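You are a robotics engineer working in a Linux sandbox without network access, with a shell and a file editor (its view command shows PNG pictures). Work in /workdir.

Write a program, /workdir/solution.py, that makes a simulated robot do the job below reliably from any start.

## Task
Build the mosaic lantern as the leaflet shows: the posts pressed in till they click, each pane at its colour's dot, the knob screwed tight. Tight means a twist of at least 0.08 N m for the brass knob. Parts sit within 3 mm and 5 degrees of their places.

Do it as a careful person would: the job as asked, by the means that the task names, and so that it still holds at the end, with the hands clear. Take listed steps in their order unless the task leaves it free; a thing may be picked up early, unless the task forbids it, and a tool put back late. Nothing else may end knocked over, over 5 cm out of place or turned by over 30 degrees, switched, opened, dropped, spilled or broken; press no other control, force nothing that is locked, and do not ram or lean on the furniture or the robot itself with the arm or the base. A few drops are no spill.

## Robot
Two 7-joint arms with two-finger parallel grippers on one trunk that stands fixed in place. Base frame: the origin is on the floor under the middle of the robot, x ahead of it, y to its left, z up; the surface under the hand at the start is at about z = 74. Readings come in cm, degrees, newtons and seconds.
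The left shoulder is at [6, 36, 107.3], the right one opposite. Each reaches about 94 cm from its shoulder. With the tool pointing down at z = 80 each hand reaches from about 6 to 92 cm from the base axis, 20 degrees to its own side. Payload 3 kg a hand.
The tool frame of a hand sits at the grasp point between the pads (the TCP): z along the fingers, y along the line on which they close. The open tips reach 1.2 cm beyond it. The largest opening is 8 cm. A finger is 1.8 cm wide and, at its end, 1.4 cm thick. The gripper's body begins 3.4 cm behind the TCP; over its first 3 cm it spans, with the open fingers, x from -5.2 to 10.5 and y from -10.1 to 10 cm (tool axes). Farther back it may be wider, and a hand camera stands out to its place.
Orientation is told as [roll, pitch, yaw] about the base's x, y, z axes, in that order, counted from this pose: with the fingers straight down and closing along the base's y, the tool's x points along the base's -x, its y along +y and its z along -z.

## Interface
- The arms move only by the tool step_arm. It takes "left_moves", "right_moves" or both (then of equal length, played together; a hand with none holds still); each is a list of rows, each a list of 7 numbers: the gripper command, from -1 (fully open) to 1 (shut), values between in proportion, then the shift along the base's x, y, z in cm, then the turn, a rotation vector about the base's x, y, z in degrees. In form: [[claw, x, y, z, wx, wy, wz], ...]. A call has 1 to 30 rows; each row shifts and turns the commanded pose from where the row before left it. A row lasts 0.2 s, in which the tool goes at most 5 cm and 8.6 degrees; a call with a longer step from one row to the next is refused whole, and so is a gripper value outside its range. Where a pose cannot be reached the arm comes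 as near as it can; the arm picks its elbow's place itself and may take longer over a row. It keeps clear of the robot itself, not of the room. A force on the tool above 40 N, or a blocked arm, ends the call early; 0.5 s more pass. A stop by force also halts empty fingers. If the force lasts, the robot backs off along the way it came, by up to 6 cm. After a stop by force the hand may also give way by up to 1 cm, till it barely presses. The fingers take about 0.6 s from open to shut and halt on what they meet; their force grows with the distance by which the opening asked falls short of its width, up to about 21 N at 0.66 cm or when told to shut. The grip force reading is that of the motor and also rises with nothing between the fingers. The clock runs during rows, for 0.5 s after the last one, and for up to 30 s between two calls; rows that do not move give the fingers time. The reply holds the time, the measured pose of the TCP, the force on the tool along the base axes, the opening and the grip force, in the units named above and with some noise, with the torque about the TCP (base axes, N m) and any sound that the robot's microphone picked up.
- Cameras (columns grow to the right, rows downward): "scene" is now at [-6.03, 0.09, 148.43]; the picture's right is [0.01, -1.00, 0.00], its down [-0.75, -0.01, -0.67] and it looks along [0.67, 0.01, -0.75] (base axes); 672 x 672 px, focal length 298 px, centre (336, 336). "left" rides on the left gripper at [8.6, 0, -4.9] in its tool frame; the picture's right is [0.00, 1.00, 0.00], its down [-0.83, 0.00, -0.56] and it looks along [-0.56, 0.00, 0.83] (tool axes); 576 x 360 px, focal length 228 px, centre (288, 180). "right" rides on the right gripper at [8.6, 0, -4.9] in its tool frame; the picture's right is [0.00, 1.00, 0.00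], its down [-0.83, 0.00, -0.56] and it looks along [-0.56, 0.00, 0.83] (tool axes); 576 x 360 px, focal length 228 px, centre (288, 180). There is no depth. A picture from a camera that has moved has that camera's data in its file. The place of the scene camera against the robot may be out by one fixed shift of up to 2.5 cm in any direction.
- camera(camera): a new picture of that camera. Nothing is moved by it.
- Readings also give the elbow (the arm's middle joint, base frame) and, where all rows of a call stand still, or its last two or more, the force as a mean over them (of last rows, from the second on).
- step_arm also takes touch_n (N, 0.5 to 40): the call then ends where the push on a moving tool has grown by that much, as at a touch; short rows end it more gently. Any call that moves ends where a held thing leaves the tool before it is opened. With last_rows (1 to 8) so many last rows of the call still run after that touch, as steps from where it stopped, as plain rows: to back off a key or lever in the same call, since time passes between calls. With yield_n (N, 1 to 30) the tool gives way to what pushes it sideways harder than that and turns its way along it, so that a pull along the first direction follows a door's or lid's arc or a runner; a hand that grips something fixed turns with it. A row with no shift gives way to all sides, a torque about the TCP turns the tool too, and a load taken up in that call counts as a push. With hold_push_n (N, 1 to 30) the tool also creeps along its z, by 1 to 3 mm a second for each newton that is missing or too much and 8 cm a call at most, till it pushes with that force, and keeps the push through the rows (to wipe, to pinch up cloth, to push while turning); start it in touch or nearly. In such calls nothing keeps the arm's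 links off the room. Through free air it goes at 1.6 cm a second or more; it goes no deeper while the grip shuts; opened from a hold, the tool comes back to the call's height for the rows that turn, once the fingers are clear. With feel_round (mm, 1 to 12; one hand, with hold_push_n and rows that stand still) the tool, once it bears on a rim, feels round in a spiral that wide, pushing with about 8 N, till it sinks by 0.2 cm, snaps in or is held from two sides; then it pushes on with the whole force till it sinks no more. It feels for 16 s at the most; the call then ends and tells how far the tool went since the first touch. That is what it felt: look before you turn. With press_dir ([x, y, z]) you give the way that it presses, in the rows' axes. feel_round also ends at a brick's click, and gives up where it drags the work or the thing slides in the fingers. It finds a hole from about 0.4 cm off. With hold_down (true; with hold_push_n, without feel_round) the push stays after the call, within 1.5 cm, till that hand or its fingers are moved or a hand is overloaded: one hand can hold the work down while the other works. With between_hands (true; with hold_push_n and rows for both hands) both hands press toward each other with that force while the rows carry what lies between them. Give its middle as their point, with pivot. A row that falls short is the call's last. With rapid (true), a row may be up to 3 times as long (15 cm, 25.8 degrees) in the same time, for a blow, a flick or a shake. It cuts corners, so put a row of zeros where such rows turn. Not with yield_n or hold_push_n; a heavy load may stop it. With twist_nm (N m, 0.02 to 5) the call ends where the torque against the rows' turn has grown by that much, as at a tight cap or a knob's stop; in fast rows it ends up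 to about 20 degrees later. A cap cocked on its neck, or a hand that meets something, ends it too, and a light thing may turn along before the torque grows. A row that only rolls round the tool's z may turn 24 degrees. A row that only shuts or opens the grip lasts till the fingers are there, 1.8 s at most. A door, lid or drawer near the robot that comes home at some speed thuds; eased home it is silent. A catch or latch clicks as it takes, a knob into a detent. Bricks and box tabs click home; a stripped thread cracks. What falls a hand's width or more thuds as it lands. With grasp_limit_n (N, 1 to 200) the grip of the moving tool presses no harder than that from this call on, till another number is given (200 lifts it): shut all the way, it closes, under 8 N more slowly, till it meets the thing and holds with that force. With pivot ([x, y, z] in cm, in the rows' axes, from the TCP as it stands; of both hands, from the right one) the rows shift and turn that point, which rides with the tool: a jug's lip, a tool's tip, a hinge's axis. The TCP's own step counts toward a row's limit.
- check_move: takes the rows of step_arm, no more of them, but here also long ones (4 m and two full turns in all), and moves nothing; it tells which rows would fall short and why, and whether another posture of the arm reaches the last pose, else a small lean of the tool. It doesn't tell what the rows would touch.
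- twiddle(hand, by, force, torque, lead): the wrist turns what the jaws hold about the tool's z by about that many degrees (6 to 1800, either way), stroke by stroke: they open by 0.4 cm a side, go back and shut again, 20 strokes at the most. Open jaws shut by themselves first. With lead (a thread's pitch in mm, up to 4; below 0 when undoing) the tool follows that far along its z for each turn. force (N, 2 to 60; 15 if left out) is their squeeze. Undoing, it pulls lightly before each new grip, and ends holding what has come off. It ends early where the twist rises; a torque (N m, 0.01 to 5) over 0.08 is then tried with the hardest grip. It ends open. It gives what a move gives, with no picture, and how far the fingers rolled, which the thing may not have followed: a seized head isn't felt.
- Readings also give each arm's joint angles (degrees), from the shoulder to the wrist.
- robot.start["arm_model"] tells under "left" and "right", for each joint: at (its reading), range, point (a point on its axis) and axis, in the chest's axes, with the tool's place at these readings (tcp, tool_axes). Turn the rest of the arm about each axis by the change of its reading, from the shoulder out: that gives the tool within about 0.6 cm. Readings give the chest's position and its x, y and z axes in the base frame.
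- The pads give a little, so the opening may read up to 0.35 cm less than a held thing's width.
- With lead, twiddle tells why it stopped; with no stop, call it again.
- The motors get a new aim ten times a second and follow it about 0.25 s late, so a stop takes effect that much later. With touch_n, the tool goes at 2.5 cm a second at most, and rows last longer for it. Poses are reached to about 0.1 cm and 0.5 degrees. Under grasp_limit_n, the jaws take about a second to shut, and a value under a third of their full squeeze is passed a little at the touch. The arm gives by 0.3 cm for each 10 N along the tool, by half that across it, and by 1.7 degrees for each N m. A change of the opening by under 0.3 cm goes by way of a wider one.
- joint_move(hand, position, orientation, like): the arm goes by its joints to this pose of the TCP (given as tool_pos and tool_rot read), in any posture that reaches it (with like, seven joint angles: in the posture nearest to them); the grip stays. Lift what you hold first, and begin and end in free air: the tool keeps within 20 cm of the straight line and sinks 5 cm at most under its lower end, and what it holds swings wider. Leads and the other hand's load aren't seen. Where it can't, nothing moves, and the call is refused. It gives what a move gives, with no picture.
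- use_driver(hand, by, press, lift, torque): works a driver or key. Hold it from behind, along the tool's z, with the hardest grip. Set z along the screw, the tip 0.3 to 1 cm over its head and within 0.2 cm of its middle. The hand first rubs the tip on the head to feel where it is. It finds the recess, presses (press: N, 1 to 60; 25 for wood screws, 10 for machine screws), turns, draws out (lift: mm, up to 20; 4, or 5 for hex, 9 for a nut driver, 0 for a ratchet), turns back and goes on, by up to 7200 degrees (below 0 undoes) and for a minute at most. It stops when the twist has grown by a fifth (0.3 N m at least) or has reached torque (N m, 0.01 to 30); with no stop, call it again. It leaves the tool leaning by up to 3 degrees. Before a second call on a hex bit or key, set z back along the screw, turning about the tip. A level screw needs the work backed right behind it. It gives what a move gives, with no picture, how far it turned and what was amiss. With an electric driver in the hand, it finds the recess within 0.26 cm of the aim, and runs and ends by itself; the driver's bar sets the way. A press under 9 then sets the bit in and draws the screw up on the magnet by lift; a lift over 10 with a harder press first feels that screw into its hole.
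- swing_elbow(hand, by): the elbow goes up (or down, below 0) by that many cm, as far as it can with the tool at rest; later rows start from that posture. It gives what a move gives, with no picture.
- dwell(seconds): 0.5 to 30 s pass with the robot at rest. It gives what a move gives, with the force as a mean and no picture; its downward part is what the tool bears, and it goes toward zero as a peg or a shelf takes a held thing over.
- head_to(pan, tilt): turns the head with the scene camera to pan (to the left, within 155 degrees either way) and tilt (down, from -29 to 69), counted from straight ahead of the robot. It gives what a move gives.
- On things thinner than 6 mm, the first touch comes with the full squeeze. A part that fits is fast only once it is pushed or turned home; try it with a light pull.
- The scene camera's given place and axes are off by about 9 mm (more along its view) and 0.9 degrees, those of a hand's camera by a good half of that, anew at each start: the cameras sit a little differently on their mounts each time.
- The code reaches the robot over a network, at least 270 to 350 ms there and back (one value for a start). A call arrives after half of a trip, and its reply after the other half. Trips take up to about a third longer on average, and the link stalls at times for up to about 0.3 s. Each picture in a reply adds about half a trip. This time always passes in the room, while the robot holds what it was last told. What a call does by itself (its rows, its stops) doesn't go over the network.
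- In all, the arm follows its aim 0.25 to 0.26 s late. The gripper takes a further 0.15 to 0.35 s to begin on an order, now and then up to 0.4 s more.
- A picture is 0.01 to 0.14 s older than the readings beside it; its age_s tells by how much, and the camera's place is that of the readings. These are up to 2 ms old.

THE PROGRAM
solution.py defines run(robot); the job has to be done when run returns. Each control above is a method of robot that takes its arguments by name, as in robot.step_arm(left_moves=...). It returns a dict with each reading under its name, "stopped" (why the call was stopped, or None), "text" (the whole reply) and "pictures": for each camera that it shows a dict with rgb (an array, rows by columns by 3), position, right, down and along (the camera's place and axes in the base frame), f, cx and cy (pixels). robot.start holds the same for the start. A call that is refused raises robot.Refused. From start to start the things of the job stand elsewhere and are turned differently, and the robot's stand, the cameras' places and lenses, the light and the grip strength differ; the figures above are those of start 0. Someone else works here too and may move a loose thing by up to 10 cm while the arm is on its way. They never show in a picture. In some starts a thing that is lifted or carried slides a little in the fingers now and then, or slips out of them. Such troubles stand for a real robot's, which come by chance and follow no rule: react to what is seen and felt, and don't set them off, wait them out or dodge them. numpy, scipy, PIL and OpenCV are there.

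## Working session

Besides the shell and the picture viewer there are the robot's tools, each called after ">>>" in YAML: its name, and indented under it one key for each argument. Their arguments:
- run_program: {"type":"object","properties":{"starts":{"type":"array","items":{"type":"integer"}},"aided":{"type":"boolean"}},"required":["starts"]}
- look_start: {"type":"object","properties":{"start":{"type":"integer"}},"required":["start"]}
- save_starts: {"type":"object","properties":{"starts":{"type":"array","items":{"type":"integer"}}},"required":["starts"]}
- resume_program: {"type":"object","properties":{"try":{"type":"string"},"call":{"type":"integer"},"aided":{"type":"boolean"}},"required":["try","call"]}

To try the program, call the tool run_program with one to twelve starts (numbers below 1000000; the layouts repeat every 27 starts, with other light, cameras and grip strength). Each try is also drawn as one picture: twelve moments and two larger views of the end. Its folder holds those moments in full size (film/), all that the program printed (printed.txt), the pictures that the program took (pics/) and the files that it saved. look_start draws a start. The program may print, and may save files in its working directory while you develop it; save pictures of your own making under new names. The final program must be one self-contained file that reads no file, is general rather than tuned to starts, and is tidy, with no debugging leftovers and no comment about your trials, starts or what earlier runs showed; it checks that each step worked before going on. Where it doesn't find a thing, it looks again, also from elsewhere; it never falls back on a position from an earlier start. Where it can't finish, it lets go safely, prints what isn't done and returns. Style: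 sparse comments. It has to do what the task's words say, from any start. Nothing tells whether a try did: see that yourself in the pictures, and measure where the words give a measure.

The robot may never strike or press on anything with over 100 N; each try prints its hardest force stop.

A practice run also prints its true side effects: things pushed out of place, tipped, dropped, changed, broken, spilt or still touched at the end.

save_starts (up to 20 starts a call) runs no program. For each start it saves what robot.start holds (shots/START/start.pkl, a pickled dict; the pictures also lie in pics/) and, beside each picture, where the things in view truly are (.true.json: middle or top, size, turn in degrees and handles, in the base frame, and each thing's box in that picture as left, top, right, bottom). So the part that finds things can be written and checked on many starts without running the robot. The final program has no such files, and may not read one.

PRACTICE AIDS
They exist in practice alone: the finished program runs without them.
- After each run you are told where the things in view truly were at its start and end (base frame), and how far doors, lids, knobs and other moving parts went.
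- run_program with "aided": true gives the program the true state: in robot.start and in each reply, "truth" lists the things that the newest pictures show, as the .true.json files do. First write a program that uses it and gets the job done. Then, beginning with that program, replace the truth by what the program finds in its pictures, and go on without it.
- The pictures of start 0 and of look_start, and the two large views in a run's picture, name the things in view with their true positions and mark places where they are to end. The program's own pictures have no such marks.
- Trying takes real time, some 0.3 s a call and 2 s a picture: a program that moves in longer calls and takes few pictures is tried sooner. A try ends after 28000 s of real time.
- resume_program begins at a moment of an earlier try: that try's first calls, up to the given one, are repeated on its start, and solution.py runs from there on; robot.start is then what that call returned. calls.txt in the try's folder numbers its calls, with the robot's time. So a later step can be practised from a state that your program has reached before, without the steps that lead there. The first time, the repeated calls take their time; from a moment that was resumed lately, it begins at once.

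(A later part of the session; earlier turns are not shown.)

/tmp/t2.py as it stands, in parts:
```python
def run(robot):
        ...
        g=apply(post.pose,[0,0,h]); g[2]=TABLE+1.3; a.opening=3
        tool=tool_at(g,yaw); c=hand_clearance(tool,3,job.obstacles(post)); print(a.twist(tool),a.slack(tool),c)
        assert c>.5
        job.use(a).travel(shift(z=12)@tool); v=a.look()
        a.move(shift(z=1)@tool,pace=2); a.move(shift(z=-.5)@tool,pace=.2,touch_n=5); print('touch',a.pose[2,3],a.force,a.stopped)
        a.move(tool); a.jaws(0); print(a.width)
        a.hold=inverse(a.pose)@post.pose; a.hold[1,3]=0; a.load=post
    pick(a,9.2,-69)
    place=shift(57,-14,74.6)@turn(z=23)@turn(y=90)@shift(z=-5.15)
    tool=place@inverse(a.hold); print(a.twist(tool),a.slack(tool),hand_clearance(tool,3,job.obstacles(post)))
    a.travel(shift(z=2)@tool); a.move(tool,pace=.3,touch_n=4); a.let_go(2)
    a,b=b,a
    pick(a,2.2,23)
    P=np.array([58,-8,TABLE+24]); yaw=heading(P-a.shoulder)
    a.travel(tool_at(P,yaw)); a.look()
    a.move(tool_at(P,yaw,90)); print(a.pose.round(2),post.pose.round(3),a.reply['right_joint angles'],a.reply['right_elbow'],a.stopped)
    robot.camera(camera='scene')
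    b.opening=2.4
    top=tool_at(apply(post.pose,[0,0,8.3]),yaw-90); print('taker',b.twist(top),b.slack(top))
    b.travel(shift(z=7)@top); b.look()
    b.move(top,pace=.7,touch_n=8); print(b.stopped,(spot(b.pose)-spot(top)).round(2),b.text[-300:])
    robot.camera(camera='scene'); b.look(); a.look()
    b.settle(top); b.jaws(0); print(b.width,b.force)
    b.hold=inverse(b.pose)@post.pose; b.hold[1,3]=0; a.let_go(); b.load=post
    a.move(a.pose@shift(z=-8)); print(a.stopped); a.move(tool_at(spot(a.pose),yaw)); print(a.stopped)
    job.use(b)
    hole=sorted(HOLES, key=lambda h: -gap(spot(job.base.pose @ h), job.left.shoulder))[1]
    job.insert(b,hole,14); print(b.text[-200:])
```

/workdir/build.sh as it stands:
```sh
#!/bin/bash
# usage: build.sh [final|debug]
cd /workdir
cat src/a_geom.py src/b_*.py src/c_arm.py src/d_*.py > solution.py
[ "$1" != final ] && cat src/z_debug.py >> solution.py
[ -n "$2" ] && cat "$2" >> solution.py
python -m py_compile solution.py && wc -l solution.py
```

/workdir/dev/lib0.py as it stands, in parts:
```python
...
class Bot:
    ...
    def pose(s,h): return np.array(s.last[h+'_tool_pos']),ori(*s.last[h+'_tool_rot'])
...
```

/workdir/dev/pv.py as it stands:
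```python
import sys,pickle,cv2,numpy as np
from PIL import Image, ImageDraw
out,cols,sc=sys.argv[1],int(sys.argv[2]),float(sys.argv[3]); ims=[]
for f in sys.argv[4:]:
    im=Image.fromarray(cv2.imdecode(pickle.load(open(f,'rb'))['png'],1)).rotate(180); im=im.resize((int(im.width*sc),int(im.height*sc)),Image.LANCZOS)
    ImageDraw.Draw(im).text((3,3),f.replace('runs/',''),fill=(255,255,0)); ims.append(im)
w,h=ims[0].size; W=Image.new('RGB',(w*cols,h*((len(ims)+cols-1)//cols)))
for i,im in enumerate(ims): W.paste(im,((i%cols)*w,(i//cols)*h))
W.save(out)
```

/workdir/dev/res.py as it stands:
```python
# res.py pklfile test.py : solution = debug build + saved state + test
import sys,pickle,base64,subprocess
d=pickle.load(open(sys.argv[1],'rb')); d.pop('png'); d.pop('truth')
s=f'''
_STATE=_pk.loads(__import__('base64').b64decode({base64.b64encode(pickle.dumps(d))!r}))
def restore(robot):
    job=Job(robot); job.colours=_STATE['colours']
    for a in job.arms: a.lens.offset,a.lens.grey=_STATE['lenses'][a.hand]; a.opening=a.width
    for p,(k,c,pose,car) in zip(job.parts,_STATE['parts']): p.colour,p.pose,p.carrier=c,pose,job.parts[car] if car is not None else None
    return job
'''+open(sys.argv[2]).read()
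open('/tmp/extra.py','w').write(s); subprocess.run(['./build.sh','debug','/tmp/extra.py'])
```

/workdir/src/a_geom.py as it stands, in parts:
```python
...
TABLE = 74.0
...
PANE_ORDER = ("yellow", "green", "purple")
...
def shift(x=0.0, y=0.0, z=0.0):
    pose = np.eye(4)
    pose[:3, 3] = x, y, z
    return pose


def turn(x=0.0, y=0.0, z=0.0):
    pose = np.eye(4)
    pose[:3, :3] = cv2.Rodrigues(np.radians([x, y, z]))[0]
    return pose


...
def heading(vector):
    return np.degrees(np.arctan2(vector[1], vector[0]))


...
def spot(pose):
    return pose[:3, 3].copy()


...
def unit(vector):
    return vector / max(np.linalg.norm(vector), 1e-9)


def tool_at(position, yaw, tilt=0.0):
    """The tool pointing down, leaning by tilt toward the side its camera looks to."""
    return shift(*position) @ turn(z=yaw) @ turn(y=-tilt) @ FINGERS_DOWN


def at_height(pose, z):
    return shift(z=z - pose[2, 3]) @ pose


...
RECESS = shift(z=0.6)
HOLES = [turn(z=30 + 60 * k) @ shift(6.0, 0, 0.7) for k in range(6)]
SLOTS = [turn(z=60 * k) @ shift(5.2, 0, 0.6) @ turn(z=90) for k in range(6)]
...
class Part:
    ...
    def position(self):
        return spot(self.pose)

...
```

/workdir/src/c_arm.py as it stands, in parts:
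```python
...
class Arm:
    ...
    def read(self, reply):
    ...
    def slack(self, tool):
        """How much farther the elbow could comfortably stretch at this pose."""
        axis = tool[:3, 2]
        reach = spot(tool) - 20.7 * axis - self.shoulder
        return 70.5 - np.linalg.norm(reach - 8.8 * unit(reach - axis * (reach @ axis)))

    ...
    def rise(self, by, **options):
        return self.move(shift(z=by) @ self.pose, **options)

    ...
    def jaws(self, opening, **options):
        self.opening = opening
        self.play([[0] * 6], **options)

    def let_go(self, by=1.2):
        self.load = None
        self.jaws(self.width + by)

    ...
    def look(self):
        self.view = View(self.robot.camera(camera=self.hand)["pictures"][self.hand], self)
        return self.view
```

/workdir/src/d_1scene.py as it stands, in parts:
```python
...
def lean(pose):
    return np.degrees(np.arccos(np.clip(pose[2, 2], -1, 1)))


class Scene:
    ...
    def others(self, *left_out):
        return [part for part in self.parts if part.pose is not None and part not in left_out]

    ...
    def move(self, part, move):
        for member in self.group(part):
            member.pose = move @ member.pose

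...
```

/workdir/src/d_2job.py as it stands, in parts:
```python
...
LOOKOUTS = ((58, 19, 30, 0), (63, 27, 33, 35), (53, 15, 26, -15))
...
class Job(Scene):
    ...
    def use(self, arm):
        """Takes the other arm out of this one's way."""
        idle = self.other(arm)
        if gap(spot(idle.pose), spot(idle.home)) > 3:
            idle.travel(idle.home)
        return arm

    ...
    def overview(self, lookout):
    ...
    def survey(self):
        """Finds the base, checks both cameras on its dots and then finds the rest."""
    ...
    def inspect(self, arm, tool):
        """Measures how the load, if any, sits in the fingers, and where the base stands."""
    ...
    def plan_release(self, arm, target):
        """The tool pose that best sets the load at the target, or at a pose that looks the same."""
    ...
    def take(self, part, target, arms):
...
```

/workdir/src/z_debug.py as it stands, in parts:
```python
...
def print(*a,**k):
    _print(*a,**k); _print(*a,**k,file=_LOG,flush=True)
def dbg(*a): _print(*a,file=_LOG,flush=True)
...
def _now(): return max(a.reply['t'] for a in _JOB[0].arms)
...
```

View /tmp/a.png

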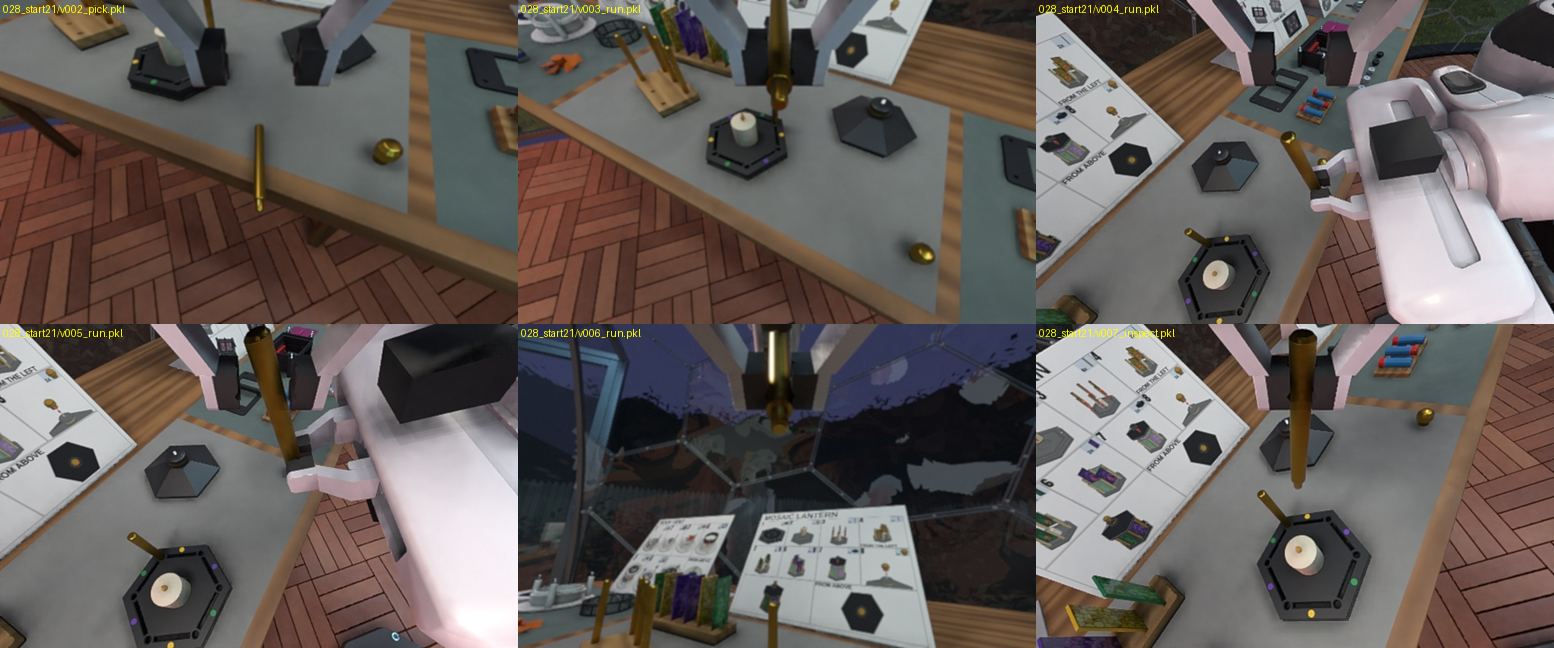

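```bash
cd /workdir
python - <<'E'
s=open('/tmp/t2.py').read()
s=s.replace("shift(57,-14,74.6)@turn(z=23)","shift(64,-12,74.6)@turn(z=23)").replace("P=np.array([58,-8,TABLE+24]); yaw=heading(P-a.shoulder)","P=np.array([60,-6,TABLE+24]); yaw=100")
s=s.replace("    a.move(tool_at(P,yaw,90));","""    for y in (70,85,100,115,130):
        for z in (20,24,28):
            rows=a.rows(a.pose,tool_at([60,-6,74+z],y),4)+a.rows(tool_at([60,-6,74+z],y),tool_at([60,-6,74+z],y,90),4)
            print(y,z,robot.check_move(right_moves=[[1]+list(map(float,r)) for r in rows])['text'][:200])
    a.move(tool_at(P,yaw,90));""")
s=s.replace("print(a.pose.round(2),post.pose.round(3),","print(lean(post.pose),").replace(",b.text[-300:])",")")
s=s.replace("a.move(a.pose@shift(z=-8)); print(a.stopped); a.move(tool_at(spot(a.pose),yaw)); print(a.stopped)","a.move(a.pose@shift(z=-8)); print(a.stopped); a.move(tool_at(spot(a.pose)+[0,-18,0],yaw)); print(a.stopped,a.reply['right_joint angles'])")
s=s.replace("print(b.text[-200:])","print('snap' in b.text); b.let_go(); b.rise(5)")
open('/tmp/t2.py','w').write(s)
E
python dev/res.py runs/023_start21/v026_overview.pkl /tmp/t2.py
```

```text
1368 solution.py
```

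>>> resume_program:
  try: "023_start21"
  call: 114
  aided: true

```text
start 21: the program crashed; ended at 312 s after 52 calls; force stops 0; side effects: none; picture: runs/029_start21/film.png
truly, at the start (base frame, cm): lantern base middle [78.4, 2.7, 74.9], turned -86.0 degrees; pillar candle middle [61.0, 5.9, 77.3], turned 81.0 degrees; lantern roof middle [83.0, -14.8, 77.2], turned -90.0 degrees; yellow mosaic pane middle [85.8, 33.5, 79.4], turned 2.0 degrees; green mosaic pane middle [85.7, 37.1, 79.4], turned 2.0 degrees; purple mosaic pane middle [86.0, 29.9, 79.4], turned 2.0 degrees; yellow mosaic pane middle [86.2, 22.7, 79.4], turned 2.0 degrees; green mosaic pane middle [86.4, 19.1, 79.4], turned 2.0 degrees; purple mosaic pane middle [86.1, 26.3, 79.4], turned 2.0 degrees; brass knob middle [62.9, -25.4, 75.3], turned -107.0 degrees; brass post middle [71.9, 32.0, 79.8], turned -111.0 degrees; brass post middle [70.1, 27.3, 79.8], turned -111.0 degrees; brass post middle [68.3, 22.6, 79.8], turned -111.0 degrees; brass post middle [76.5, 30.2, 79.8], turned -111.0 degrees; brass post middle [74.8, 25.5, 79.8], turned -111.0 degrees; brass post middle [73.0, 20.8, 79.8], turned -111.0 degrees
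truly, at the end (base frame, cm): lantern base middle [68.5, 3.5, 74.9], turned -87.0 degrees; pillar candle middle [68.6, 3.6, 77.9], turned 82.0 degrees; lantern roof middle [83.0, -14.8, 77.2], turned -90.0 degrees; yellow mosaic pane middle [85.8, 33.5, 79.4], turned 2.0 degrees; green mosaic pane middle [85.7, 37.1, 79.4], turned 2.0 degrees; purple mosaic pane middle [86.0, 29.9, 79.4], turned 2.0 degrees; yellow mosaic pane middle [86.2, 22.7, 79.4], turned 2.0 degrees; green mosaic pane middle [86.4, 19.1, 79.4], turned 2.0 degrees; purple mosaic pane middle [86.1, 26.3, 79.4], turned 2.0 degrees; brass knob middle [62.9, -25.4, 75.3], turned -107.0 degrees; brass post middle [71.9, 32.0, 79.8], turned -111.0 degrees; brass post middle [59.7, -5.3, 79.1], turned 21.0 degrees; brass post middle [73.9, 0.8, 79.9], turned -147.0 degrees; brass post middle [76.5, 30.2, 79.8], turned -111.0 degrees; brass post middle [74.8, 25.5, 79.8], turned -111.0 degrees; brass post middle [73.0, 20.8, 79.8], turned -111.0 degrees
reach
100 20 every row is in reach
100 24 every row is in reach
100 28 every row is in reach
115 20 every row is in reach
115 24 every row is in reach
115 28 every row is in reach
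130 20 every row is in reach
130 24 every row is in reach
130 28 every row is in reach
0.2337193051295315 [-53.1, 75.0, 76.4, 117.5, 29.3, 42.0, -118.6] [31.09, -55.74, 113.44] None
taker 47.53257221850953 8.950172739671004
stopped in row 8 (left hand): the force on the tool changed by as much as was asked; the commanded pose now lies on the row's line, as far along as the tool got [ 0.05 -0.12  2.81]
0.01 [ 1.4  3.1 21.3]
None
None [-53.7, 13.8, 59.5, 123.5, -15.8, 50.4, -84.6]
Traceback (most recent call last):
  File "solution.py", line 1368, in run
    job.insert(b,hole,14); print('snap' in b.text); b.let_go(); b.rise(5)
    ~~~~~~~~~~^^^^^^^^^^^
  File "solution.py", line 1072, in insert
    self.inspect(arm, self.plan_release(arm, self.base.pose @ seat))
    ~~~~~~~~~~~~^^^^^^^^^^^^^^^^^^^^^^^^^^^^^^^^^^^^^^^^^^^^^^^^^^^^
  File "solution.py", line 953, in inspect
    if not any(self.see_held(arm, view) for view in self.views_from(arm, self.viewpoints(arm, tool, True))):
           ~~~^^^^^^^^^^^^^^^^^^^^^^^^^^^^^^^^^^^^^^^^^^^^^^^^^^^^^^^^^^^^^^^^^^^^^^^^^^^^^^^^^^^^^^^^^^^^^
  File "solution.py", line 953, in <genexpr>
    if not any(self.see_held(arm, view) for view in self.views_from(arm, self.viewpoints(arm, tool, True))):
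                                                    ~~~~~~~~~~~~~~~^^^^^^^^^^^^^^^^^^^^^^^^^^^^^^^^^^^^^^^
  File "solution.py", line 947, in views_from
    arm.travel(pose)
    ~~~~~~~~~~^^^^^^
  File "solution.py", line 660, in travel
    return self.move(*over, goal, pace=3.0 if self.load else 4.5, **guard)
           ~~~~~~~~~^^^^^^^^^^^^^^^^^^^^^^^^^^^^^^^^^^^^^^^^^^^^^^^^^^^^^^
  File "solution.py", line 651, in move
    return self.play([row for a, b in legs for row in self.rows(a, b, pace)] + [[0] * 6] * rest, **guard)
           ~~~~~~~~~^^^^^^^^^^^^^^^^^^^^^^^^^^^^^^^^^^^^^^^^^^^^^^^^^^^^^^^^^^^^^^^^^^^^^^^^^^^^^^^^^^^^^
  File "solution.py", line 643, in play
    raise Dropped(f"the {part} slipped out of the fingers", part)
<run_path>.Dropped: ('the post slipped out of the fingers', <<run_path>.Part object at 0x7f3d46c8e850>)
```

```bash
cd /workdir && tail -22 runs/029_start21/log.txt | cut -c1-200; python dev/pv.py /tmp/a.png 3 0.9 runs/029_start21/v00[2-7]*.pkl
```

```text
281.9 r  p[59.93, -6.03, 98.03] r[-40.5, -89.7, 140.3] F[0.2, 0.0, -0.5] M[0.36, -0.08, -0.24] T[0.01, -0.03, 0.0] w0.96 j4 117.5 j7 -118.6 
0.2337193051295315 [-53.1, 75.0, 76.4, 117.5, 29.3, 42.0, -118.6] [31.09, -55.74, 113.44] None
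taker 47.53257221850953 8.950172739671004
286.1 l travel p[59.85, -5.23, 110.85] r[-0.1, 0.1, 9.9] F[0.4, 0.2, -0.1] M[0.24, -0.84, -0.06] T[-0.01, 0.02, 0.01] w2.37 j4 81.4 j7 58.7 
   PIC 4 run
289.8 l  p[59.84, -5.44, 106.85] r[0.0, 0.0, 9.8] F[1.2, 0.6, 1.6] M T[0.04, -0.03, -0.05] w2.37 j4 85.6 j7 59.5 stopped in row 8 (left hand): TOUCH
stopped in row 8 (left hand): the force on the tool changed by as much as was asked; the commanded pose now lies on the row's line, as far along as the tool got [ 0.05 -0.12  2.81]
   PIC 5 run
   PIC 6 run
292.8 l settle p[59.93, -5.2, 105.56] r[0.2, -0.6, 10.0] F[-0.2, 5.1, 26.0] M T[0.38, 0.06, -0.02] w2.47 j4 87.4 j7 59.9 
294.1 l settle p[59.81, -5.15, 104.15] r[0.2, -0.3, 10.2] F[1.5, 7.1, 27.0] M T[0.42, 0.03, 0.0] w2.48 j4 88.9 j7 60.3 
295.4 l settle p[59.8, -5.27, 104.09] r[0.2, -0.3, 10.2] F[1.4, 8.9, 28.0] M T[0.44, 0.04, -0.05] w2.51 j4 88.7 j7 60.4 
296.8 l settle p[59.8, -5.28, 104.09] r[0.2, -0.3, 10.2] F[1.2, 9.2, 27.6] M T[0.43, 0.02, -0.02] w2.51 j4 88.7 j7 60.4 
298.2 l jaws p[59.72, -5.6, 103.86] r[-0.4, 0.1, 10.2] F[1.4, 3.1, 21.3] M[2.0, 4.83, 23.47] T[0.08, -0.04, -0.04] w0.01 j4 88.9 j7 60.4 
0.01 [ 1.4  3.1 21.3]
299.7 r jaws<let_go p[59.94, -6.06, 97.84] r[-22.5, -89.6, 122.2] F[0.8, 0.6, -0.6] M[-0.63, -0.88, -10.19] T[-0.01, 0.01, 0.0] w2.16 j4 117.5 j7 -118.6 heard: thud
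301.4 r  p[61.32, -13.85, 97.76] r[-18.4, -89.6, 118.1] F[0.7, -0.3, -0.4] M[-0.23, -0.53, 0.2] T[0.02, 0.02, 0.0] w2.16 j4 116.1 j7 -117.0 
None
305.1 r  p[61.15, -31.95, 97.97] r[0.0, 0.2, 99.9] F[-0.4, -0.3, 0.4] M[-0.2, -0.68, 0.29] T[0.03, 0.03, 0.01] w2.16 j4 123.5 j7 -84.6 
None [-53.7, 13.8, 59.5, 123.5, -15.8, 50.4, -84.6]
308.9 r travel<use p[48.24, -41.88, 103.79] r[0.2, -0.3, 0.1] F[-0.1, 0.5, 0.1] M[-0.58, -0.32, 0.05] T[0.04, 0.01, 0.02] w2.16 j4 142.8 j7 -28.8 
311.3 l travel<views_from<inspect<insert p[68.54, -0.79, 96.49] r[0.0, 0.8, -26.3] F[-1.1, 0.8, 0.2] M[0.64, 0.25, -0.1] T[-0.01, 0.03, -0.01] w0.01 j4 77.2 j7 19.2 
```

View /tmp/a.png

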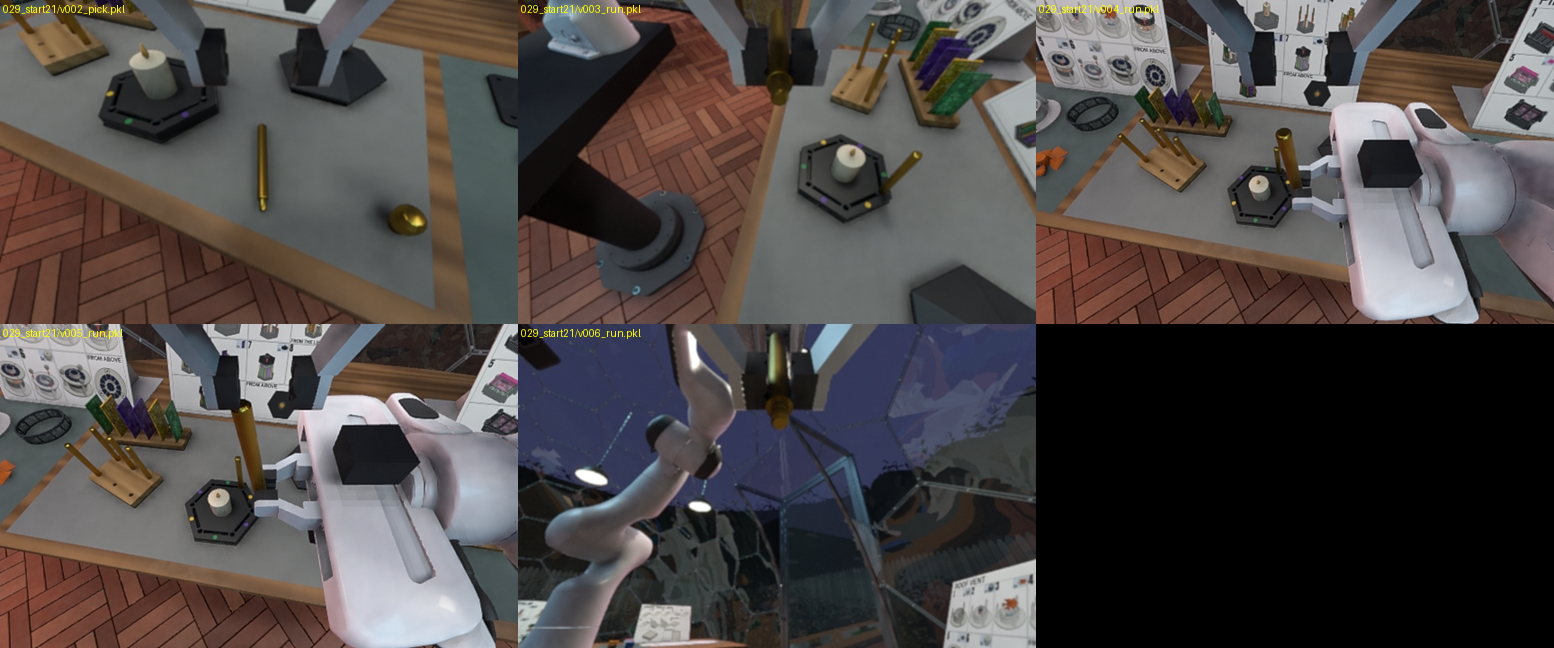

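```bash
cd /workdir
cat > dev/x_drop.py <<'E'

# dev only: let go on purpose after a number of carried rows
_ARMED={}
_play0=Arm.play
def _play(self,rows,**guard):
    if self.load and self.load in _ARMED and not guard:
        k=_ARMED[self.load]
        if k<len(rows):
            del _ARMED[self.load]; print('   DROP',_now(),self.load,'row',k,'from',spot(self.pose).round(1))
            rows=list(rows[:k+5])+[[0]*6]*(k+5-len(rows)); claw=1-(self.width+1.6)/4
            moves=[[1.0 if i<k else claw,*map(float,r)] for i,r in enumerate(rows)]
            self.robot.step_arm(**{self.hand+'_moves':moves[-30:]})
            rows=[[0]*6]*3
        else: _ARMED[self.load]-=len(rows)
    return _play0(self,rows,**guard)
Arm.play=_play
E
cat dev/x_drop.py - > /tmp/t3.py <<'E'
def run(robot):
    job=Job(robot); job.survey(); rng=np.random.default_rng(int(job.base.position[0]*1000))
    def drop(part,seat,arms,n):
        try:
            arm=job.take(part,job.base.pose@seat,arms); _ARMED[part]=int(rng.integers(0,n))
            job.inspect(arm,job.plan_release(arm,job.base.pose@seat)); arm.jaws(6); arm.load=None
        except Dropped: pass
        except Trouble as t: print(t)
        dbg('LAST',job.parts.index(part),part.position); part.pose=None; part.carrier=None
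    post=job.posts[rng.integers(6)]
    drop(post,HOLES[0],[job.left],7)
    for l in LOOKOUTS: job.overview(l)
    cols=rng.permutation(PANE_ORDER)[:2]
    for c in cols: drop([p for p in job.panes if p.colour==c][rng.integers(2)],SLOTS[0],[job.left],7)
    drop(job.knob,RECESS,[job.right],8); drop(job.candle,RECESS,job.arms,10)
    T={}
    for l in LOOKOUTS:
        for v in job.overview(l):
            for t in v.truth: T[tuple(t['centre'])]=t
    for t in T.values():
        if any(np.linalg.norm(p.middle-t['centre'])<1.5 for p in job.others()) or not any(n in t['name'] for n in('post','pane','knob','candle')): continue
        print(t['name'],t['centre'],'tilt',t['tilt'],t['foot_top_z'])
        c=np.array(t['centre']); arm=job.use(job.left if c[1]>-8 else job.right); arm.opening=8; arm.goal=c
        if c[2]<70: continue
        for roll in (-55,55):
            yaw=heading(c-arm.shoulder)+roll; tool=tool_at([c[0],c[1],TABLE+15.5],yaw)@shift(x=2.5)
            while arm.slack(tool)<1: tool=shift(*-.5*unit((c-arm.shoulder)*(1,1,0)))@tool
            arm.move(at_height(arm.pose,max(arm.pose[2,3],TABLE+18)),at_height(tool,TABLE+18),tool); arm.look()
E
./build.sh debug /tmp/t3.py
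```

```text
1368 solution.py
```

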